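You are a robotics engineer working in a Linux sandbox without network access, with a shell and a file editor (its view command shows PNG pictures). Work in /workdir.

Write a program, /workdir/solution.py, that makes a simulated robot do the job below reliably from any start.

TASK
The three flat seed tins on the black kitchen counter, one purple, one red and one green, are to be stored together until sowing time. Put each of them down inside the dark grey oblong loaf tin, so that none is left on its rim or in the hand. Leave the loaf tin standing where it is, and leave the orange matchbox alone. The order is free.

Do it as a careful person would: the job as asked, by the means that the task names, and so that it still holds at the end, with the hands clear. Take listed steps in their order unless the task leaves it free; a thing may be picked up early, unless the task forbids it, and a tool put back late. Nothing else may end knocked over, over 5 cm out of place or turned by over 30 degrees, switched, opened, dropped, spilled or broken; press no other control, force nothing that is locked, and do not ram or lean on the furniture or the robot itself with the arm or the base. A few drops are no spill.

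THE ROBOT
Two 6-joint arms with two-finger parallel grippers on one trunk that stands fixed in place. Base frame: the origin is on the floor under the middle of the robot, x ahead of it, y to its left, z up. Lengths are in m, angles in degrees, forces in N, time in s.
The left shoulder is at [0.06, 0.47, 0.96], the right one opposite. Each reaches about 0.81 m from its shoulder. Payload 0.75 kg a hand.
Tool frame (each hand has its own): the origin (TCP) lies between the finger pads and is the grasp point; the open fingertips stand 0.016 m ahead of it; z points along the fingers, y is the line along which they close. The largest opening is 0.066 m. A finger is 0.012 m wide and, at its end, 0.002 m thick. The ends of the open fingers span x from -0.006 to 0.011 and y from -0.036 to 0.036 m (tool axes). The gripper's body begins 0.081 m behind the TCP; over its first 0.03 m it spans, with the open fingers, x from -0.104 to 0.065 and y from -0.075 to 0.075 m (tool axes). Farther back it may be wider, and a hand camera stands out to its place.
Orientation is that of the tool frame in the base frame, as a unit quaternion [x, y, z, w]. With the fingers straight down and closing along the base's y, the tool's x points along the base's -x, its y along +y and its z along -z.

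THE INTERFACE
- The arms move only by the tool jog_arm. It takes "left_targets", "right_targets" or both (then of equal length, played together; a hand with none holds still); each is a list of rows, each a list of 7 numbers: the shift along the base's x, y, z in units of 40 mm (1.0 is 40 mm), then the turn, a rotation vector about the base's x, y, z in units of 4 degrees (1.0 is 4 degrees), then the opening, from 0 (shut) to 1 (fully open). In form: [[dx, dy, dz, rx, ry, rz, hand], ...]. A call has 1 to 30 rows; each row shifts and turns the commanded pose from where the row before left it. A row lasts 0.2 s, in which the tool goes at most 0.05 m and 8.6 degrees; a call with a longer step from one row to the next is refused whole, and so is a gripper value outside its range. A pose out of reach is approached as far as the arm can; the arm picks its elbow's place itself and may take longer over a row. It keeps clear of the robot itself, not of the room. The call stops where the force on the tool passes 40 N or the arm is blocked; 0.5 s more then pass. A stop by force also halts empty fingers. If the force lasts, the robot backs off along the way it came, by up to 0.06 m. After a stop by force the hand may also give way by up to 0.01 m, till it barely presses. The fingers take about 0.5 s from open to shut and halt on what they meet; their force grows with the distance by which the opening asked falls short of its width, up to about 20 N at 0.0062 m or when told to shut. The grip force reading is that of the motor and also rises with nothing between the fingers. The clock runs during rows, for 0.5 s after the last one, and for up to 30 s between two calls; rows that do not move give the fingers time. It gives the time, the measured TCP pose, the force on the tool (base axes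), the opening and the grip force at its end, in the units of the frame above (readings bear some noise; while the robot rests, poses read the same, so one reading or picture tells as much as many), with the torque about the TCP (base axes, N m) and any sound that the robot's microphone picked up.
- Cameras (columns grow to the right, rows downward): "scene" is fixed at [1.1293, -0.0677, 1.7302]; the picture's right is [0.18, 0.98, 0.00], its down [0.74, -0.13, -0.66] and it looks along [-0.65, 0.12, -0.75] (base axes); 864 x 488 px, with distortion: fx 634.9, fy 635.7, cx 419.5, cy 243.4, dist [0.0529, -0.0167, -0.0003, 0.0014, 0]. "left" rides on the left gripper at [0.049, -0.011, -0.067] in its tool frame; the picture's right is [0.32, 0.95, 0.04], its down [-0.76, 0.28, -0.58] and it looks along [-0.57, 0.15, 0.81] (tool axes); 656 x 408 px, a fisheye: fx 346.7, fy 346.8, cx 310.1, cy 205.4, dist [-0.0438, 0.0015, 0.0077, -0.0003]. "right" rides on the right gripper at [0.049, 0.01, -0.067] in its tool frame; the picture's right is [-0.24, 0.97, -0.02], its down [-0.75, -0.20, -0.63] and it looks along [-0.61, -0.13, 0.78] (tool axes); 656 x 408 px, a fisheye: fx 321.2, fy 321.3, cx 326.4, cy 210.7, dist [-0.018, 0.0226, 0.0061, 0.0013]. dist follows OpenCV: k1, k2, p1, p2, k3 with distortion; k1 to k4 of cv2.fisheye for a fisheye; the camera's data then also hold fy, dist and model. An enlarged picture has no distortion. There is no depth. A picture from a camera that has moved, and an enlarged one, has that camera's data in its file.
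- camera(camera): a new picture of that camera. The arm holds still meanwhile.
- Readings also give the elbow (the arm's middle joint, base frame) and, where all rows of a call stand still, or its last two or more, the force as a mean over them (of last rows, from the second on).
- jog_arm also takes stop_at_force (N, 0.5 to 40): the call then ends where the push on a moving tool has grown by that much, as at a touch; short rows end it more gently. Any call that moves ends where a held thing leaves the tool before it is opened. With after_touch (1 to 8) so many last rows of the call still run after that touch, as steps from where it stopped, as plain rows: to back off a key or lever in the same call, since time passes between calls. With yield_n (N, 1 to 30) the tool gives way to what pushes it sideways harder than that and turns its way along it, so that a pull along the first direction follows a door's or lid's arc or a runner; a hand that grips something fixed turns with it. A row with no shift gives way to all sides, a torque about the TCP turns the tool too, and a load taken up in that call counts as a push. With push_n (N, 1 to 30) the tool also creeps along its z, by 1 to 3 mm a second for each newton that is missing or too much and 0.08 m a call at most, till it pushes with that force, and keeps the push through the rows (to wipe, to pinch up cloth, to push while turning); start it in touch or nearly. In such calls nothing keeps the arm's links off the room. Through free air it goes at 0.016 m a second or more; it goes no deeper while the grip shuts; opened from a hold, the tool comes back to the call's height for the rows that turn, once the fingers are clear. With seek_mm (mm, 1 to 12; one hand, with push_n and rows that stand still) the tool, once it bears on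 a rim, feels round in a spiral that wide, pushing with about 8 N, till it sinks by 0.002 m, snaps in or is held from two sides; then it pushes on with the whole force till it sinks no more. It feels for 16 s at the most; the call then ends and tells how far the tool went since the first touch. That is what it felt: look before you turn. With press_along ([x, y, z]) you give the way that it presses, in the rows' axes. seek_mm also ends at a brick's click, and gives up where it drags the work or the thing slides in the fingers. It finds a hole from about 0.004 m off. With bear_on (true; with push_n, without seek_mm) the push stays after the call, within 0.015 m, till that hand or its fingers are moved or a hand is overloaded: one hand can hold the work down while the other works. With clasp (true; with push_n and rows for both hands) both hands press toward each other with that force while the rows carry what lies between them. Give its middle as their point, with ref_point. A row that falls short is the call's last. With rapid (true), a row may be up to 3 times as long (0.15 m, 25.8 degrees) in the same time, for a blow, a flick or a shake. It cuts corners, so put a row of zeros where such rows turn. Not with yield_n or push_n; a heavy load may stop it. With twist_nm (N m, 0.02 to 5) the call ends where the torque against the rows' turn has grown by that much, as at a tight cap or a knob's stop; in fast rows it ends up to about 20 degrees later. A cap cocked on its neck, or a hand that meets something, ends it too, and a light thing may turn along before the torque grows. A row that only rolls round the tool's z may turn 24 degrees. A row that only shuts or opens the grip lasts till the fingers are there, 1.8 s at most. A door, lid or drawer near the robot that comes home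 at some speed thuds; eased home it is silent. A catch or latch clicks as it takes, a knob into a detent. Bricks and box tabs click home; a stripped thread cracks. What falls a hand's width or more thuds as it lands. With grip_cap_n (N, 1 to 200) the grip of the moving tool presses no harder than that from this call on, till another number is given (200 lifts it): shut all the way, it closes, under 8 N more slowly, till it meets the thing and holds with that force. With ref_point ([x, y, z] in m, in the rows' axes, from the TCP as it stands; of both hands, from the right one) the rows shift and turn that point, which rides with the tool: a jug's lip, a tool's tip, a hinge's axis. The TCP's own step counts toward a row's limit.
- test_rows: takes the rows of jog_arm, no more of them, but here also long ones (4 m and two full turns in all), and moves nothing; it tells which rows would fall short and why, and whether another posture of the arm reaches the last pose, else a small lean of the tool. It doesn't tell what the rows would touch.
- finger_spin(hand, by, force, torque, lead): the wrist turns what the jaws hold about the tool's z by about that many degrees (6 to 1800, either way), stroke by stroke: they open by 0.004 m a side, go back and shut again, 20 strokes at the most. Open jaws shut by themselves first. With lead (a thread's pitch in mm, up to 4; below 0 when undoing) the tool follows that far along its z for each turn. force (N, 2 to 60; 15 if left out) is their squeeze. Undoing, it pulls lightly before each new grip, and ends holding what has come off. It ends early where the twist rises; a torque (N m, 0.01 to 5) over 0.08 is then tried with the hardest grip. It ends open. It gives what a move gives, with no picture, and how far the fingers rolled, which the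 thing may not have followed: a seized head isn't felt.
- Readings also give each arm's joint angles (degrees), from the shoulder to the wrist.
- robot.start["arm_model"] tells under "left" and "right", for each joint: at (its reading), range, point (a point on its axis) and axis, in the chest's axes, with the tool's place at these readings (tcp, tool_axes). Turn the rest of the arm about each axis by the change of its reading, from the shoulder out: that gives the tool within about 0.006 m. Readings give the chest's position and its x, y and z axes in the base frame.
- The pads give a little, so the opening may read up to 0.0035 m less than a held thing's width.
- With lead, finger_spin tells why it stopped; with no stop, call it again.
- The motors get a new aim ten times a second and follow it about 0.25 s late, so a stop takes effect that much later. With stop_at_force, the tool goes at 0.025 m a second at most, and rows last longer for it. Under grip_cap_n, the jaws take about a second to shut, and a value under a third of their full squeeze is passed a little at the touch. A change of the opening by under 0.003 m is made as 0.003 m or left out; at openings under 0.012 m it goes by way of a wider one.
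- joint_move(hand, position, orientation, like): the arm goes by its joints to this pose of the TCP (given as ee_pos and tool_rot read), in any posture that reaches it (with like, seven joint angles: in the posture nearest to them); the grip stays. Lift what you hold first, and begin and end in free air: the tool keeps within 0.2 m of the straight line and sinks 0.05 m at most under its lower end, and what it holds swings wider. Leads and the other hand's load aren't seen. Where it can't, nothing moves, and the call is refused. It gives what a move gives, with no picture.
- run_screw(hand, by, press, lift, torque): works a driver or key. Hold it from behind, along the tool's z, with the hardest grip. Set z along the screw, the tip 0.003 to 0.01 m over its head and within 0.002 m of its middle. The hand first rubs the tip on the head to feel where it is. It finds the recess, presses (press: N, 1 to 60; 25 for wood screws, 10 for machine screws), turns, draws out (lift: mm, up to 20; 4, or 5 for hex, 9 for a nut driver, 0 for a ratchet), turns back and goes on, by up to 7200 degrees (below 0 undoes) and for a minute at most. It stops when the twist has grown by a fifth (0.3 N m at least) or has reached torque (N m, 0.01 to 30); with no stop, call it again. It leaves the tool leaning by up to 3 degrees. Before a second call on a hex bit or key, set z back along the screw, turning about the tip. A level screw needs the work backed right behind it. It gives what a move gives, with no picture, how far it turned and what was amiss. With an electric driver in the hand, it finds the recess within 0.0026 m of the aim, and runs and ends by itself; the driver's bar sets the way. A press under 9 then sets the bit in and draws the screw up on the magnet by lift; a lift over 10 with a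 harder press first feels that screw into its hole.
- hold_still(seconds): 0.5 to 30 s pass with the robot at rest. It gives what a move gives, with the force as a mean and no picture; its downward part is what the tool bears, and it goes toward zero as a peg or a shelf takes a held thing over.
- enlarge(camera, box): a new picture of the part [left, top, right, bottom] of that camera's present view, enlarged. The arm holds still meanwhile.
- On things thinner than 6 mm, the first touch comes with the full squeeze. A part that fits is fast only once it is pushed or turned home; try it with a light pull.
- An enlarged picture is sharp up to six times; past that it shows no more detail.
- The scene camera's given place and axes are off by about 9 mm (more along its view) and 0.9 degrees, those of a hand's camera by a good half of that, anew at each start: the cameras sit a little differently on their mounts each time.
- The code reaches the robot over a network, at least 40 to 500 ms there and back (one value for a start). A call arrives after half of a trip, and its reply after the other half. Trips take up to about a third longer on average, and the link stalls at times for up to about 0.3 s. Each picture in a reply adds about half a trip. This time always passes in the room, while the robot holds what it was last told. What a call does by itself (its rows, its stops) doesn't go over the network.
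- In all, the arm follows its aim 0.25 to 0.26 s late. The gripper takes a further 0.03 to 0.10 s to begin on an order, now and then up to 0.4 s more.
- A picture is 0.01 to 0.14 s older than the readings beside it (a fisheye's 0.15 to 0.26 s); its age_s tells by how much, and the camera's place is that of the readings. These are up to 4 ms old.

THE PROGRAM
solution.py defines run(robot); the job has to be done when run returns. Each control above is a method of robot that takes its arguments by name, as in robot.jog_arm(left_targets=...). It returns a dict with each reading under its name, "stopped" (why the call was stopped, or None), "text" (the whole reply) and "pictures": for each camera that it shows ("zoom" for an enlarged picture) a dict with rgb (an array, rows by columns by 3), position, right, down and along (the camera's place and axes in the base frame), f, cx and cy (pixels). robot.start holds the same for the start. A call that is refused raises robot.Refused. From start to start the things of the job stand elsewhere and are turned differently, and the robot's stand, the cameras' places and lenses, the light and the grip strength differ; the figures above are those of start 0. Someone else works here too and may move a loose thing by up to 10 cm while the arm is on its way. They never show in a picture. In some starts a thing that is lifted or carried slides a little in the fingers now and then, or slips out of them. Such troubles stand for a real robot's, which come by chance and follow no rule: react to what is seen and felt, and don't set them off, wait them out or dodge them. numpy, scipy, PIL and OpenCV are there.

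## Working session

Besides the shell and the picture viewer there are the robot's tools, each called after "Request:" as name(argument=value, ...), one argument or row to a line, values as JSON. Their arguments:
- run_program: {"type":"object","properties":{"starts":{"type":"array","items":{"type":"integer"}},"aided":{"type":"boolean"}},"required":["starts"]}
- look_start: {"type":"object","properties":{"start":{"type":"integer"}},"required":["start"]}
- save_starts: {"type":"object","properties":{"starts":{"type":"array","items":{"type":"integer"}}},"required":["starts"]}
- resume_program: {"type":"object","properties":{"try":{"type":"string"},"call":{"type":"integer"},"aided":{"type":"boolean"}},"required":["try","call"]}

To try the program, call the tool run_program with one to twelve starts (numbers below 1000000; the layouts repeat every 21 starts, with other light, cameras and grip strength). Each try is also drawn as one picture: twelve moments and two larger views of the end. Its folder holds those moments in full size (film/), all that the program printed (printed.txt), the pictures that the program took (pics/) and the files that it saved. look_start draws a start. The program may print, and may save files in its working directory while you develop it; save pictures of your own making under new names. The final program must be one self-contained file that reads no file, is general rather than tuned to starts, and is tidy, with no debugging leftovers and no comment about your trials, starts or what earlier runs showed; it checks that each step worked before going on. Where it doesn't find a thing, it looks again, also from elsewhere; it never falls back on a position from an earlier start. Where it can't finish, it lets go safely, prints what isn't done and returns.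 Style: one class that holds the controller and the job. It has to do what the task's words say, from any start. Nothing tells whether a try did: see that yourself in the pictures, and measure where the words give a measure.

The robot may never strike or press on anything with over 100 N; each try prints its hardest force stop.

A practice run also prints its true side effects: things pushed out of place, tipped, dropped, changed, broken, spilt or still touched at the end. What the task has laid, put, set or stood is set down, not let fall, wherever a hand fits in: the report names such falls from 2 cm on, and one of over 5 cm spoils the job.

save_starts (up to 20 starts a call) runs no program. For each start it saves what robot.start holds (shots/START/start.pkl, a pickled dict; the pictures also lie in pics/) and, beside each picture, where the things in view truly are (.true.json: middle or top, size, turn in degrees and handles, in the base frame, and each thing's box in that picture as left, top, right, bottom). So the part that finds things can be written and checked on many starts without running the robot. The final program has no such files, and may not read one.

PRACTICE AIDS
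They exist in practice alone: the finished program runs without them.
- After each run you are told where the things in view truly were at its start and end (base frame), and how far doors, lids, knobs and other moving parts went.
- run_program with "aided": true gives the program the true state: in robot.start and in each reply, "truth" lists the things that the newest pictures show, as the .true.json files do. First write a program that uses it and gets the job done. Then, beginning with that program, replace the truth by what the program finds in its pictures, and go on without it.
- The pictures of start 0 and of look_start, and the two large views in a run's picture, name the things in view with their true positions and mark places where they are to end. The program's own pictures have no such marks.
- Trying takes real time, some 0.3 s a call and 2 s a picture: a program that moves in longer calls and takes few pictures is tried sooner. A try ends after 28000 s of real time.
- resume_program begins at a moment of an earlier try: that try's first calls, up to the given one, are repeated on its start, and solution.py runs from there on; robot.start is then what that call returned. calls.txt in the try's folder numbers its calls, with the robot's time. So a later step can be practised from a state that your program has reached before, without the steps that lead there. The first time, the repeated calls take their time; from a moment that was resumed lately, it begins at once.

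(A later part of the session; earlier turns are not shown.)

```bash
cd /workdir && cat src/p6_job.py; cat dev/shim.py; cat dev/ed.py
```

```text
    # ------------------------------------------------------------ the steps of the job

    def is_near(self, hand, pose, tolerance):
        """Whether the TCP is within so many mm of a pose: level across the jaws, along them, and in height."""
        error, closing = origin(self.pose(hand)) - origin(pose), unit(pose[:3, 1] * [1, 1, 0])
        return np.all(abs(np.array([np.cross(closing, UP), closing, UP]) @ error) < np.multiply(tolerance, MM))

    def settle(self, hand, pose, tolerance, pace, tries=3):
        """Moves to a pose and makes up for what the soft joints fall short. Tells whether nothing stopped it."""
        for _ in range(tries):
            if not self.move(hand, pose, pace):
                return False
            if self.is_near(hand, pose, tolerance):
                break
        return True

    def has_moved(self, thing, before):
        now = self.pose(thing)
        return norm(origin(now) - origin(before)) > 12 * MM or norm(turn_between(before, now)) > 8 * DEG

    def holds(self, hand):
        return self.opening[hand] == 0 and self.gap(hand) > self.size("tin")[2] - 7 * MM

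    def forget(self, name):
        self.lost_at[name] = [origin(self.pose(name))]
        del self.holder[name]

    @staticmethod
    def nearest_hand(point):
        return min(HANDS, key=lambda hand: norm(point - SHOULDER[hand]))

    def haul(self, name):
        """How far the arm that is nearest to a tin has to reach for the loaf tin."""
        return norm(origin(self.pose("loaf")) - SHOULDER[self.nearest_hand(origin(self.pose(name)))])

    def inspect(self, hand, point):
        """Looks down on a point with a hand's camera, the other arm out of the way. Gives the things seen."""
        self.park(OTHER[hand])
        self.lift(hand)
        self.opening[hand] = FULL_GAP
        self.travel(hand, self.plan_view(hand, point))
        return self.look(hand)

    def approach(self, hand, name, local, stages):
        """Steers the tool by pictures to a pose in a tin's frame, in stages of (rise, tolerance).
        Tells whether it got there with the tin still in its place."""
        height = self.terrain(without=name)

        def goal(rise):
            tool = self.pose(name) @ local
            closing = unit(tool[:3, 1] * [1, 1, 0])
            back = closing * (closing @ tool[:3, 2]) - tool[:3, 2]
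            tool = shift(rise * back / back[2] * [1, 1, 0]) @ tool
            clear = self.overlap(height, tool, self.gripper(hand, self.opening[hand]), 3) if rise > 0.04 else 0
            return self.raised(hand, tool, max(clear, rise))

        if not self.travel(hand, goal(stages[0][0])):
            return False
        for rise, tolerance in stages:
            for _ in range(3):
                if not self.settle(hand, goal(rise), 0.75 * np.array(tolerance), 0.005 + 0.15 * rise, 3 if rise else 1):
                    return False
                before = self.pose(name)
                if name not in self.look(hand) or self.has_moved(name, before):
                    return False
                if self.is_near(hand, goal(rise), tolerance):
                    break
                if not self.is_near(hand, goal(rise), 9 + rise / MM):
                    return False
        return True

    def pick_up(self, hand, name, grip):
        """Grips a tin (with the tool at grip in its frame) and lifts it. Tells whether it is in the hand."""
        width = self.grip_width(self.pose(name))
        self.opening[hand] = min(width + 0.02, FULL_GAP)
        stages = ((0.06, (15, 8, 15)), (0.023, (5, 2, 4)), (0, (6, 4, 2.5)))
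        if not self.approach(hand, name, grip, stages):
            return False
        self.set_fingers(hand, 0.0)
        if abs(self.gap(hand) - width) > 7 * MM:
            return False
        held = inv(self.pose(hand)) @ self.pose(name)
        between = held[:3, abs(held[1, :3]).argmax()]
        squared = nudge(np.r_[0, 0, 0, np.cross(between, [0, np.sign(between[1]), 0])]) @ held
        self.hand_over(name, hand, self.pose(hand) @ make_pose(squared[:3, :3], origin(held) * [1, 0, 1]),
                       1.2 * MM, 2.5 * DEG)
        return self.lift(hand) and self.holds(hand)

    def set_down(self, hand, name):
        """Lowers the held tin into the loaf tin, looking at both on the way, and lets go.
        Tells whether it got that far."""
        plan, rises = None, []
        for _ in range(14):
            loaf, held = self.pose("loaf"), inv(self.pose(hand)) @ self.pose(name)
            if rises or not plan:
                self.look(hand)
                if "loaf" not in self.look("scene", origin(loaf) + 0.05 * UP):
                    self.look("scene")
            if plan and (self.has_moved("loaf", loaf) or self.has_moved(name, self.pose(hand) @ held)):
                plan = None
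            afresh = plan is None
            plan = self.plan_set_down(hand, inv(self.pose(hand)) @ self.pose(name), self.terrain(), plan)
            if afresh:
                rises, arrived = [0.05, 0.015], self.travel(hand, plan.pose)
            elif rises:
                arrived = self.settle(hand, self.raised(hand, plan.pose, rises.pop(0)), (2.5, 2.5, 6), 0.01)
            else:
                self.settle(hand, plan.pose, (4, 4, 2), 0.004, 2)
                return self.release(hand, name)
            if not self.holds(hand):
                return False
            if not arrived:
                plan = None
        return False

    def release(self, hand, name):
        """Opens the fingers just enough for the tin to lie down. Tells whether they still had it."""
        if not self.holds(hand):
            return False
        self.set_fingers(hand, self.gap(hand) + 7 * MM)
        tin = self.pose(name)
        place = np.r_[tin[:2, 3], self.terrain()(origin(tin)) + self.size("tin")[2] / 2]
        self.hand_over(name, "loaf", shift(place) @ turn("z", np.arctan2(tin[1, 0], tin[0, 0])), 7 * MM, 10 * DEG)
        self.belief = loosened(self.belief, "loaf", [2 * MM, 2 * MM, 1 * DEG])
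        return True

    def push(self, hand, name, path):
        """Lowers the shut fingers beside a tin and pushes it along a path given in its frame."""
        if self.approach(hand, name, path[0], [(0.045, (15, 15, 15))]):
            start, *onward = self.pose(name) @ path
            self.set_fingers(hand, PUSHING_GAP)
            if all(self.settle(hand, self.raised(hand, start, rise), (3, 3, 2.5), 0.005) for rise in (0.02, 0)):
                self.trace(hand, onward, 0.004)
            self.forget(name)

    def put_back(self, hand, name, home):
        """Empties the hand. A tin that it still holds is put down first, if possible where it came from."""
        if self.holder[name] == hand and self.holds(hand):
            tool = home if self.travel(hand, home) else self.pose(hand)
            tin, height = tool @ inv(self.pose(hand)) @ self.pose(name), self.terrain()
            rise = max(self.overlap(height, tin, tin_points(self.size("tin")), 1),
                       self.overlap(height, tool, self.gripper(hand, self.gap(hand)), 3))
            if self.holds(hand):
                self.move(hand, self.raised(hand, tool, rise), 0.005)
        if self.opening[hand] == 0:
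            self.set_fingers(hand, self.gap(hand) + 8 * MM)

    def carry(self, hand, name, path):
        """Takes a tin over into the loaf tin and looks whether it lies there."""
        home = self.pose(name) @ path[0]
        try:
            stored = self.pick_up(hand, name, path[0]) and self.set_down(hand, name)
        finally:
            self.put_back(hand, name, home)
        if self.holder[name] == hand or stored and name not in self.inspect(hand, origin(self.pose(name))):
            self.forget(name)

    def store(self, name):
        """One attempt at getting a tin into the loaf tin, or at least to a better place."""
        hand = self.nearest_hand(origin(self.pose(name)))
        if name not in self.inspect(hand, origin(self.pose(name))):
            self.forget(name)
        elif not self.is_inside(name):
            plan = self.plan_step(name)
            if plan.hand != hand:
                self.inspect(plan.hand, origin(self.pose(name)))
                plan = self.plan_step(name)
            if plan.cost < HOPELESS:
                self.park(OTHER[plan.hand])
                plan.step(plan.hand, name, plan.path)
                self.lift(plan.hand)

    def search_for(self, thing):
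        """Looks for a thing from the scene camera with the arms away, then from above wherever it may be.
        Tells whether it was found."""
        for hand in HANDS:
            self.park(hand)
        if thing in self.look("scene"):
            return True
        spots = [*self.glimpses.get(thing, [])[:2], *self.lost_at.get(thing, []),
                 *transform(self.pose("loaf"), LOOKOUTS)]
        spots = np.multiply(spots, [1, 1, 0]) + origin(self.pose("counter"))
        return any(thing in self.inspect(self.nearest_hand(spot), spot) for spot in spots)

    def next_thing(self, attempts):
        """What to see to next, if anything. What is missing comes first, then the tins beside
        the arm that is nearer to the loaf tin, for it to fill the far end."""
        waiting = [name for name in TINS if not self.is_inside(name)] if self.loaf_found else ["loaf"]
        return min((thing for thing in waiting if attempts[thing] < MOST_ATTEMPTS), default=None,
                   key=lambda thing: (attempts[thing] // 3, thing in self.holder and self.haul(thing)))

    def work(self):
        """Sees to one thing after another, until a look with both arms away shows nothing more to do."""
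        attempts = dict.fromkeys(TINS + ("loaf",), 0)
        for hand in HANDS:
            self.take_command(hand, inverse(hand, shift(SHOULDER[hand] + PARKED) @ turn("y", np.pi)))
            self.parked.add(hand)
        self.look("scene")
        while thing := self.next_thing(attempts):
            attempts[thing] += 1
            if thing in self.holder:
                self.store(thing)
            elif not self.search_for(thing):
                attempts[thing] += 3
            if not self.next_thing(attempts):
                for hand in HANDS:
                    self.park(hand)
            self.look("scene")

    def run(self):
        try:
            self.work()
        except self.robot.Refused as refusal:
            print(f"Stopped early, because the robot refused a call: {refusal}")
        left_out = [name for name in TINS if not self.is_inside(name)]
        if not self.loaf_found:
            print("Not done: the loaf tin was not found, so no seed tin is stored.")
        elif left_out:
            print(f"Not done: these seed tins were not seen inside the loaf tin: {', '.join(left_out)}.")
        else:
            print("Done: all three seed tins lie inside the loaf tin.")


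def run(robot):
    SeedTinJob(robot).run()


# ======== development only
import pickle, time, traceback, copy
np.set_printoptions(precision=1, suppress=True, linewidth=250)
LOG = open('log.txt', 'w')
def say(*a): print(*a, file=LOG, flush=True)
def f1(v): return ' '.join('%.1f' % x for x in np.ravel(v))
STATE = ('belief','holder','loaf_found','matchbox','firm_ground','joints','opening','mount','reading')
class Tap:
    def __init__(s, r): s.r = r; s.start = r.start; s.Refused = r.Refused; s.n = 0; s.last = None
    def __getattr__(s, k):
        def f(**a):
            s.n += 1
            try: rep = getattr(s.r, k)(**a); s.last = rep
            except s.Refused as e: say('  !! REFUSED', s.n, k, e); print('REFUSED', k, str(e)[:200]); raise
            if rep.get('stopped') or 'out of reach' in rep['text'] or 'sound' in rep['text']: say('  !!', s.n, k, rep.get('stopped'), [l for l in rep['text'].split('\n') if 'reach' in l or 'sound' in l])
            if rep.get('stopped') or 'out of reach' in rep['text']: s.why = 'force' if 'force' in str(rep.get('stopped')) else str(rep.get('stopped'))[:90]
            return rep
        return f
class Dev(SeedTinJob):
    looks = []; fits = []; events = []; moves = []
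    def send(self, hand, commands): self.cmds = np.array(commands); return super().send(hand, commands)
    def ev(self, *a): say(*a); self.events.append(' '.join(map(str, a)))
    def fit_tin(self, view, name, rays, belief, holder, needed, weight):
        fit = super().fit_tin(view, name, rays, belief, holder, needed, weight); self.fits.append((name[0], len(rays), round(float(fit.support)), round(float(fit.surprise)))); return fit
    def calibrate_mount(self, view):
        super().calibrate_mount(view); say('  mount', view.camera, f1(self.value((view.camera, 'mount'))[:3] / MM), view.camera not in self.finger_fields)
    def seek_tin(self, view, name, outlines, lies):
        n = len(self.fits); r = super().seek_tin(view, name, outlines, lies)
        self.fits[n:] = [('FLAT' if lies is FLAT else 'ANY',) + max(self.fits[n:], key=lambda f: f[2])] if self.fits[n:] else []
        return r
    def see_tin(self, view, name):
        known = name in self.holder; b = known and self.pose(name); r = super().see_tin(view, name)
        if r and known and norm(origin(b) - origin(self.pose(name))) > 0.014: self.ev('refound', name, round(norm(origin(b) - origin(self.pose(name))) / MM), '@%d' % len(self.looks))
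        return r
    def fit_rim(self, *a):
        r = super().fit_rim(*a); self.fits.append(('L', len(getattr(r, 'misses', [])), round(float(r.support), 2), round(float(getattr(r, 'surprise', 0))))); return r
    def see_loaf(self, view):
        b = self.pose('loaf'); k = self.loaf_found; r = super().see_loaf(view)
        if k and self.has_moved('loaf', b): self.ev('loaf moved', round(norm(origin(b) - origin(self.pose('loaf'))) / MM))
        return r
    def search_for(self, name): self.ev('SEARCH', name); return super().search_for(name)
    def look(self, camera, zoom_on=None):
        before = copy.deepcopy({k: getattr(self, k) for k in STATE}); self.fits = []; t = time.process_time()
        seen = super().look(camera, zoom_on); rep = self.robot.last
        pic = dict(list(rep['pictures'].values())[0]); pic['rgb'] = cv2.imencode('.png', pic['rgb'])[1]
        self.looks.append(dict(camera=camera, zoom_on=zoom_on, before=before, after=copy.deepcopy({k: getattr(self, k) for k in STATE}), picture=pic, seen=seen, truth=rep.get('truth'), call=self.robot.n))
        say(' look', len(self.looks) - 1, '#%d' % self.robot.n, camera, 'zoom' if zoom_on is not None else '', sorted(seen), ' '.join('/'.join(map(str, f)) for f in self.fits), 't%.1f' % (time.process_time() - t))
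        T = rep.get('truth') or []
        lf = [t for t in T if t['name'] == 'loaf tin' and 'centre' in t]
        if lf: self.lf = lf[0]
        if T and hasattr(self, 'lf'):
            lf = self.lf; L = self.pose('loaf'); yaw = self.value('loaf')[2]; d = ((lf['yaw'] + 90) * DEG - yaw + np.pi / 2) % np.pi - np.pi / 2
            TL = shift([*lf['centre'][:2], lf['foot_top_z'][0]]) @ turn('z', yaw + d); out = ['loaf', f1((origin(L) - origin(TL)) / MM), f1(d / DEG), 'size', f1((self.size('loaf')[[1, 0, 2]] - lf['size']) / MM)]
            for n in self.holder:
                p = origin(TL @ inv(L) @ self.pose(n)); c = [t for t in T if t['name'] == 'seed tin']
                if c and n in seen: t = min(c, key=lambda t: norm(p - t['centre'])); out += ['|', n[0], f1((p - t['centre']) / MM), 'tilt', t.get('tilt'), round(np.arccos(abs(self.pose(n)[2, 2])) / DEG)]
            say('      err', *out, '| tin', f1(self.size('tin') / MM))
        return seen
    def trace(self, hand, poses, *a):
        q0 = self.joints[hand]; goal = self.joints_for(hand, self.reachable(hand, poses[-1])); h0 = self.heading[hand].copy(); es = self.extra_sag[hand].copy(); fr = self.friction[hand].copy()
        r = super().trace(hand, poses, *a); e = inv(poses[-1]) @ self.pose(hand)
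        self.moves.append(dict(n=self.robot.n, hand=hand, q0=q0, goal=goal, q=self.joints[hand], h0=h0, h=self.heading[hand].copy(), cmd=self.cmds, ok=r, es=es, fr=fr, e=origin(self.pose(hand)) - origin(poses[-1]), F=self.reading[hand + '_wrist_force'], holds=self.holds(hand)))
        say('   move #%d' % self.robot.n, hand[0], 'z %.0f' % ((poses[-1][2, 3] - self.value('counter')[0]) / MM), 'e_tool', f1(origin(e) / MM), 'dz %.1f' % ((self.pose(hand)[2, 3] - poses[-1][2, 3]) / MM), 'q', (self.joints[hand] / DEG).round().astype(int), 'F', f1(self.reading[hand + '_wrist_force']), 'gap', f1(self.gap(hand) / MM), '' if r else 'STOPPED')
        if not r: self.ev('stop(%s)' % self.robot.why)
        return r
    def set_fingers(self, hand, *a, **k):
        r = super().set_fingers(hand, *a, **k); say('   fingers #%d' % self.robot.n, f1(self.opening[hand] / MM), '->', f1(self.gap(hand) / MM), self.reading[hand + '_finger_force'], 'tin', f1(self.size('tin') / MM)); return r
    def plan_grip(self, *a):
        g = super().plan_grip(*a); say('  grip', a[0], f1(g.row / [1, DEG, DEG, DEG, MM]), 'cost %.0f' % g.cost, 'onward', a[3][a[0]].round()); return g
    def plan_push(self, hand, taker, name, *a):
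        g = super().plan_push(hand, taker, name, *a); t = self.pose(name); e = self.pushes(t, g.row[None, :7])[0][-1, 0]
        say('  push', hand, taker, f1(g.row / [1, 1, DEG, MM, DEG, DEG, DEG, 1, DEG]), 'cost %.0f' % g.cost, 'expect', f1((origin(e) - origin(t))[:2] / MM), f1(turn_between(t, e)[2] / DEG)); return g
    def set_down_costs(self, *a):
        self.quiet = True; r = super().set_down_costs(*a); self.quiet = False; return r
    def plan_set_down(self, hand, held, *a, **k):
        p = super().plan_set_down(hand, held, *a, **k)
        if not getattr(self, 'quiet', False): say('  put', f1(p.row / [MM, MM, DEG, DEG, DEG]), 'cost %.0f' % p.cost, 'tin z %.0f' % (((p.pose @ held)[2, 3] - self.value('counter')[0]) / MM), 'held', f1(origin(held) / MM), 'pitch %.0f' % (np.arctan(held[0, 2] / held[2, 2]) / -DEG))
        return p
    def store(self, name): say('STORE', name); self.events.append(name[0].upper()); return super().store(name)
    def push(self, *a): self.ev('slide'); return super().push(*a)
    def pick_up(self, *a): r = super().pick_up(*a); say('pick', r); self.events.extend([] if r else ['NOPICK']); return r
    def set_down(self, *a): r = super().set_down(*a); say('put', r); self.events.append('ok' if r else 'NOPUT'); return r
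def run(robot):
    job = Dev(Tap(robot)); t = time.process_time()
    try: job.run()
    except Exception: say(traceback.format_exc()); print(traceback.format_exc()[-900:])
    pickle.dump(dict(start=robot.start, looks=job.looks, moves=job.moves), open('looks.pkl', 'wb'))
    print(' '.join(job.events), '| calls', job.robot.n, 'looks', len(job.looks), 'clock', job.reading['clock'], 'cpu %.0f' % (time.process_time() - t))
import glob
def rep(old,new):
    hits=[f for f in glob.glob('/workdir/src/p*.py')+['/workdir/dev/shim.py'] if old in open(f).read()]
    assert len(hits)==1 and open(hits[0]).read().count(old)==1,(hits,old)
    s=open(hits[0]).read(); open(hits[0],'w').write(s.replace(old,new))
def fn(name,new):
    """replace a whole function or method"""
    import re
    for f in glob.glob('/workdir/src/p*.py'):
        s=open(f).read(); ind=len(new.lstrip('\n'))-len(new.lstrip('\n').lstrip(' '))
        m=re.search(r'^%sdef %s\(.*?(?=\n+ {0,%d}\S|\Z)'%(' '*ind,name,ind),s,re.S|re.M)
        if m: open(f,'w').write(s[:m.start()]+new.strip('\n')+s[m.end():]+('\n\n' if m.end()==len(s) else '')+('\n' if m.end()==len(s) and not ind else '')); return
    raise KeyError(name)
```

```bash
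cd /workdir && ls runs | tail -30 && ls runs/019_start75 && cat runs/019_start75/log.txt | cut -c1-220 | head -70 && cat runs/019_start75/calls.txt | head -30
```

```text
017_start30
017_start32
017_start33
017_start34
017_start38
017_start39
018_start22
018_start23
018_start24
018_start28
018_start29
018_start31
018_start35
018_start36
018_start37
018_start40
018_start41
018_start54
019_start42
019_start46
019_start47
019_start48
019_start51
019_start57
019_start58
019_start59
019_start60
019_start61
019_start67
019_start75
calls.txt
film
film.png
log.txt
looks.pkl
pics
printed.txt
solution.py
 look 0 #3 scene  ['green', 'loaf', 'purple', 'red'] L/92/1.0/0 FLAT/p/76/58/1 FLAT/r/74/56/1 FLAT/g/64/47/1 t1.9
STORE purple
   move #4 r z 120 e_tool 0.8 -0.2 -0.7 dz 0.9 q [18 28 66 22 99 35] F -18.6 -7.1 -7.5 gap 66.1 
  mount right -4.4 -0.9 7.5 True
 look 1 #5 right  ['purple'] p/74/73/1 p/29/23/0 L/0/0.0/0 t0.5
      err loaf 5.0 1.1 2.3 -0.4 size -6.3 -3.0 -1.9 | p 2.9 4.0 0.4 tilt 0 0 | tin 54.3 73.4 18.8
  grip left -0.6 40.0 8.6 -4.6 -12.0 cost 2243 onward [18. 17. 17. 25. 15.  9.  9.]
  grip right -0.2 28.0 -0.0 -0.2 -0.0 cost 1 onward [13. 11. 10.  6.  2.  0.  3.]
   move #6 r z 120 e_tool -0.5 -0.2 -0.5 dz 0.2 q [ 45  31  62 -23 104 -58] F 16.1 16.7 5.4 gap 66.1 
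   move #7 r z 76 e_tool -1.7 0.6 -0.2 dz -0.6 q [ 45  32  69 -22  97 -56] F 2.6 3.2 7.2 gap 66.1 
 look 2 #8 right  ['purple'] p/71/70/1 p/41/37/1 L/0/0.0/0 t0.1
      err loaf 1.2 -1.6 0.5 -0.5 size -5.0 -2.5 -1.8 | p 2.1 2.8 0.4 tilt 0 0 | tin 54.6 73.7 18.8
   move #9 r z 39 e_tool -0.5 -0.8 -0.0 dz -0.2 q [ 43  30  79 -22  87 -54] F 14.3 14.1 0.4 gap 66.1 
 look 3 #10 right  ['purple'] p/72/71/1 p/71/70/1 L/0/0.0/0 t0.1
      err loaf 0.3 -1.7 1.7 -0.5 size -5.3 -2.6 -1.8 | p 2.1 3.1 0.4 tilt 0 0 | tin 54.4 73.6 18.8
   move #11 r z 16 e_tool 0.4 0.1 -1.0 dz 1.1 q [ 42  30  83 -23  83 -53] F 12.6 13.1 0.6 gap 66.1 
 look 4 #12 right  ['purple'] p/66/66/1 p/66/66/1 L/0/0.0/0 t0.1
      err loaf -0.1 -1.0 0.8 -0.5 size -4.7 -2.3 -1.8 | p 2.0 2.6 0.4 tilt 0 0 | tin 54.5 73.9 18.8
   fingers #13 0.0 -> 54.7 31.8 tin 54.5 73.9 18.8
   move #14 r z 145 e_tool -0.4 -0.1 2.2 dz -2.1 q [ 42  25  67 -23 103 -62] F -1.2 -0.8 -10.6 gap 54.7 
pick True
 look 5 #15 right  ['purple'] p/54/46/13 p/56/44/12 p/54/43/1 p/56/41/1 L/0/0.0/0 t0.2
      err loaf 5.4 -5.8 8.1 -0.5 size -10.5 -5.2 -2.0 | p 2.0 6.1 -0.5 tilt 1 0 | tin 53.1 71.9 18.6
 look 6 #16 scene zoom ['green', 'loaf', 'purple', 'red'] L/80/1.0/1 r/73/62/5 r/72/64/5 p/36/29/4 p/31/29/2 g/64/60/4 g/64/60/4 t0.3
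      err loaf 4.0 -2.6 4.2 -0.1 size -11.0 -5.1 -2.0 | p 5.2 9.2 -1.5 tilt 1 1 | r -1.4 2.8 0.3 tilt 0 0 | g 1.5 -3.4 0.3 tilt 0 0 | tin 53.8 72.9 18.5
  put 6.1 -47.8 175.6 28.8 6.7 cost 3 tin z 17 held 2.4 0.2 15.4 pitch 29
   move #18 r z 145 e_tool 1.5 1.8 -1.7 dz 2.7 q [ 35  53  23  20  68 126] F -1.2 -0.4 3.0 gap 54.7 
 look 7 #19 right  ['green', 'loaf', 'purple'] p/27/0/0 p/55/50/0 p/27/0/0 p/55/40/0 g/54/48/1 g/48/46/1 L/37/0.92/4 t0.2
      err loaf 3.7 -2.8 4.3 -0.1 size -9.7 -4.3 -3.2 | p 0.6 0.1 -2.0 tilt 15 16 | g 2.7 -3.5 0.3 tilt 0 0 | tin 54.1 73.3 18.6
 look 8 #20 scene zoom ['green', 'loaf', 'purple', 'red'] L/65/0.98/0 p/50/0/0 p/44/43/0 r/73/65/1 r/73/66/1 g/65/63/0 g/64/63/0 t0.2
      err loaf 4.4 -3.1 4.3 -0.1 size -9.8 -4.3 -3.1 | p 0.1 -0.3 -2.0 tilt 15 16 | r -0.5 2.1 0.3 tilt 0 0 | g 2.7 -3.3 0.3 tilt 0 0 | tin 54.2 73.5 18.5
  put 5.9 -47.9 175.7 29.0 6.9 cost 3 tin z 17 held 2.0 0.1 15.9 pitch 29
  !! 21 jog_arm stopped in row 9 (right hand): the held thing left the tool; the commanded pose is now the measured one []
   move #22 r z 79 e_tool 0.7 -1.0 -1.3 dz 1.3 q [ 35  60  21  20  71 123] F -9.3 -6.7 -4.6 gap 0.0 STOPPED
stop(stopped in row 9 (right hand): the held thing left the tool; the commanded pose is now the)
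put False
   fingers #23 8.0 -> 8.0 0.1 tin 54.2 73.5 18.5
  !! 24 jog_arm stopped in row 6 (right hand): the force on the tool passed its limit at 40 N (the readings are from after the stop); the commanded pose is now the measured one []
   move #25 r z 119 e_tool 1.3 1.4 -2.4 dz 2.9 q [ 35  57  20  20  70 124] F 2.9 1.4 0.9 gap 8.0 STOPPED
stop(force)
   move #26 r z 119 e_tool -3.9 -0.7 3.2 dz -4.9 q [ 35  57  20  20  71 124] F 14.3 8.6 8.6 gap 8.0 
 look 9 #27 scene  ['green', 'loaf', 'purple', 'red'] L/67/1.0/0 r/74/60/0 r/74/60/0 FLAT/r/74/54/0 g/63/47/0 g/63/48/0 FLAT/g/63/44/0 FLAT/p/60/44/0 t0.6
      err loaf 4.6 -3.2 4.3 -0.1 size -9.8 -4.3 -3.0 | r -0.6 2.1 0.3 tilt 0 0 | g 2.7 -3.3 0.3 tilt 0 0 | p -3.4 -1.0 -3.7 tilt 0 0 | tin 54.1 73.4 18.7
STORE red
  !! 28 jog_arm stopped in row 3 (right hand): the force on the tool passed its limit at 40 N (the readings are from after the stop); the commanded pose is now the measured one []
   move #29 r z 119 e_tool 104.7 -28.3 43.7 dz -2.8 q [ 35  56  21  19  70 124] F 20.5 13.9 9.5 gap 66.1 STOPPED
stop(force)
   move #30 r z 119 e_tool -0.5 0.2 0.9 dz -1.0 q [ 27  41  45  12  70 127] F 20.8 12.5 3.2 gap 66.1 
 look 10 #31 right  ['loaf', 'purple', 'red'] r/73/72/2 r/72/71/2 p/24/18/2 p/24/13/1 L/25/1.0/1 t0.2
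      err loaf 3.9 -3.1 4.7 -0.1 size -9.3 -4.1 -3.5 | r -0.4 2.2 0.3 tilt 0 0 | p 0.6 5.1 -2.8 tilt 0 1 | tin 54.2 73.5 18.6
  grip left -0.2 40.0 0.0 14.3 -12.0 cost 4749 onward [ 9.  8.  8. 18. 10.  4.  6.]
  grip right 0.5 6.7 -8.6 14.3 -12.0 cost 243 onward [5. 2. 0. 2. 0. 0. 3.]
  push left left 2.0 -0.9 15.0 116.1 85.2 30.9 26.9 0.1 -33.8 cost 3766 expect 0.0 0.0 0.0
  push right left 3.0 0.6 22.6 150.0 -77.8 9.3 -20.0 -0.9 34.4 cost 166 expect -143.5 -3.5 6.5
  push right right 0.0 -0.9 -15.7 108.0 75.7 -32.2 6.9 -0.4 -14.3 cost 25 expect -59.0 -77.5 -32.8
slide
   move #33 r z 119 e_tool -3.3 -1.4 -3.9 dz 5.2 q [ 25  46  38  22  66 -55] F -3.7 -2.2 2.0 gap 66.1 
   move #34 r z 68 e_tool 1.5 0.9 1.7 dz -2.3 q [ 25  48  45  23  61 -59] F -12.5 -4.9 -0.8 gap 66.1 
 look 11 #35 right  ['red'] r/36/33/2 L/0/0.0/0 t0.1
      err loaf 3.1 -2.3 3.7 -0.0 size -9.1 -3.9 -3.3 | r -0.3 2.0 0.3 tilt 0 0 | tin 54.2 73.6 18.6
   fingers #36 4.0 -> 3.4 0.1 tin 54.2 73.6 18.6
   move #37 r z 43 e_tool -0.6 -0.2 -2.4 dz 2.3 q [ 27  54  40  22  60 -57] F -25.0 -13.1 -2.9 gap 3.4 
   move #38 r z 23 e_tool -0.7 -0.0 -1.7 dz 1.9 q [ 27  54  43  23  56 -59] F 6.4 3.5 8.5 gap 3.4 
   move #40 r z 23 e_tool -1.5 -0.4 -0.4 dz 1.1 q [ 18  34  77  32  46 -75] F 20.1 6.6 1.2 gap 3.4 
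   move #41 r z 119 e_tool 2.3 -0.1 4.6 dz -5.1 q [ 18  31  65  26  61 -66] F -1.7 -0.4 -10.5 gap 3.4 
 look 12 #42 scene  ['green', 'loaf', 'purple', 'red'] L/92/1.0/0 p/58/37/5 p/57/44/4 p/58/32/1 p/57/33/1 g/62/50/0 g/63/50/0 FLAT/g/62/46/0 FLAT/r/61/52/0 t0.6
      err loaf 3.3 -2.6 3.6 0.0 size -9.1 -3.9 -3.3 | g 3.0 -3.0 0.3 tilt 0 0 | p 2.1 1.1 3.9 tilt 0 4 | r 0.9 4.7 0.3 tilt 0 0 | tin 54.2 73.5 18.7
STORE red
   move #43 r z 119 e_tool -0.4 0.2 1.6 dz -1.6 q [ 36  40  46 -23  98 -96] F -4.4 -4.3 -0.7 gap 65.7 
 look 13 #44 right  ['red'] r/73/71/2 r/72/70/2 L/0/0.0/0 t0.1
1 1.1 s joint_move
2 3.0 s joint_move
3 3.3 s camera
4 8.7 s jog_arm
5 9.0 s camera
6 18.1 s jog_arm
7 20.1 s jog_arm
8 20.4 s camera
9 23.0 s jog_arm
10 23.3 s camera
11 25.9 s jog_arm
12 26.1 s camera
13 28.0 s jog_arm
14 31.4 s jog_arm
15 31.6 s camera
16 32.1 s enlarge
17 39.6 s jog_arm
18 43.6 s jog_arm
19 43.9 s camera
20 44.5 s enlarge
21 48.6 s jog_arm
22 49.6 s joint_move
23 51.1 s jog_arm
24 53.7 s jog_arm
25 54.7 s joint_move
26 56.1 s jog_arm
27 56.3 s camera
28 58.3 s jog_arm
29 59.4 s joint_move
30 61.5 s jog_arm
```

```bash
cd /workdir && grep -h '!!' runs/01[5-9]*/log.txt | grep -v force | cut -c1-250 | head -50; for d in runs/01[5-9]*; do grep -H -A1 'left the\|slipped\|lost' $d/log.txt | grep move | cut -c1-80; done
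```

```text
  !! 42 jog_arm stopped in row 9 (right hand): the held thing left the tool; the commanded pose is now the measured one []
  !! 57 jog_arm stopped in row 11 (right hand): the held thing left the tool; the commanded pose is now the measured one []
  !! 93 jog_arm stopped in row 11 (right hand): the held thing left the tool; the commanded pose is now the measured one []
  !! 16 jog_arm stopped in row 8 (right hand): the held thing left the tool; the commanded pose is now the measured one []
  !! 77 jog_arm stopped in row 10 (right hand): the held thing left the tool; the commanded pose is now the measured one []
  !! 92 jog_arm stopped in row 9 (right hand): the held thing left the tool; the commanded pose is now the measured one []
  !! 143 jog_arm stopped in row 12 (right hand): the held thing left the tool; the commanded pose is now the measured one []
  !! 15 jog_arm stopped in row 7 (left hand): the held thing left the tool; the commanded pose is now the measured one []
  !! 56 jog_arm None ['right hand out of reach, approached as far as the arm can: row 1 (row 1: the arm is stretched; short by 0.009 m and 2.0 degrees)']
  !! 86 jog_arm stopped in row 12 (right hand): the held thing left the tool; the commanded pose is now the measured one []
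  !! 43 jog_arm stopped in row 8 (left hand): the held thing left the tool; the commanded pose is now the measured one []
  !! 18 jog_arm stopped in row 9 (right hand): the held thing left the tool; the commanded pose is now the measured one []
  !! 14 jog_arm stopped in row 9 (right hand): the held thing left the tool; the commanded pose is now the measured one []
  !! 138 jog_arm stopped in row 12 (left hand): the held thing left the tool; the commanded pose is now the measured one []
  !! 19 jog_arm stopped in row 8 (right hand): the held thing left the tool; the commanded pose is now the measured one []
  !! 21 jog_arm stopped in row 9 (right hand): the held thing left the tool; the commanded pose is now the measured one []
  !! 53 jog_arm stopped in row 9 (right hand): the held thing left the tool; the commanded pose is now the measured one []
  !! 68 jog_arm stopped in row 8 (right hand): the held thing left the tool; the commanded pose is now the measured one []
runs/016_start0/log.txt-   move #43 r z 148 e_tool -26.2 -6.2 31.9 dz -41.7 q [ 
runs/016_start0/log.txt-   move #58 r z 148 e_tool -12.1 -0.8 10.8 dz -16.2 q [ 
runs/017_start21/log.txt-   move #94 r z 148 e_tool -12.4 0.5 11.3 dz -16.7 q [ 
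runs/017_start27/log.txt-   move #17 r z 145 e_tool -18.3 0.7 49.7 dz -53.0 q [ 
runs/017_start27/log.txt-   move #78 r z 140 e_tool -15.1 5.6 27.8 dz -31.9 q [ 
runs/017_start27/log.txt-   move #93 r z 140 e_tool -21.6 6.4 32.0 dz -39.1 q [ 
runs/017_start27/log.txt-   move #144 r z 140 e_tool 2.3 -0.4 2.6 dz -0.7 q [  3
runs/017_start38/log.txt-   move #16 l z 141 e_tool -29.0 0.7 70.5 dz -76.2 q [-
runs/017_start39/log.txt-   move #87 r z 140 e_tool 0.3 0.8 -0.4 dz 0.1 q [ 26  
runs/018_start23/log.txt-   move #44 l z 146 e_tool -12.6 -3.3 61.7 dz -63.0 q [
runs/018_start28/log.txt-   move #19 r z 145 e_tool -50.2 -71.0 -47.0 dz 3.4 q [
runs/018_start29/log.txt-   move #15 r z 145 e_tool -16.8 -0.6 29.8 dz -34.2 q [
runs/018_start36/log.txt-   move #139 l z 146 e_tool -1.8 1.6 6.3 dz -6.7 q [   
runs/019_start42/log.txt-   move #20 r z 149 e_tool -53.6 -32.6 -74.8 dz 1.3 q [
runs/019_start75/log.txt-   move #22 r z 79 e_tool 0.7 -1.0 -1.3 dz 1.3 q [ 35  
runs/019_start75/log.txt-   move #54 r z 144 e_tool -9.8 2.0 36.6 dz -37.9 q [  
runs/019_start75/log.txt-   move #69 r z 144 e_tool -16.5 -0.2 59.0 dz -61.3 q [
```

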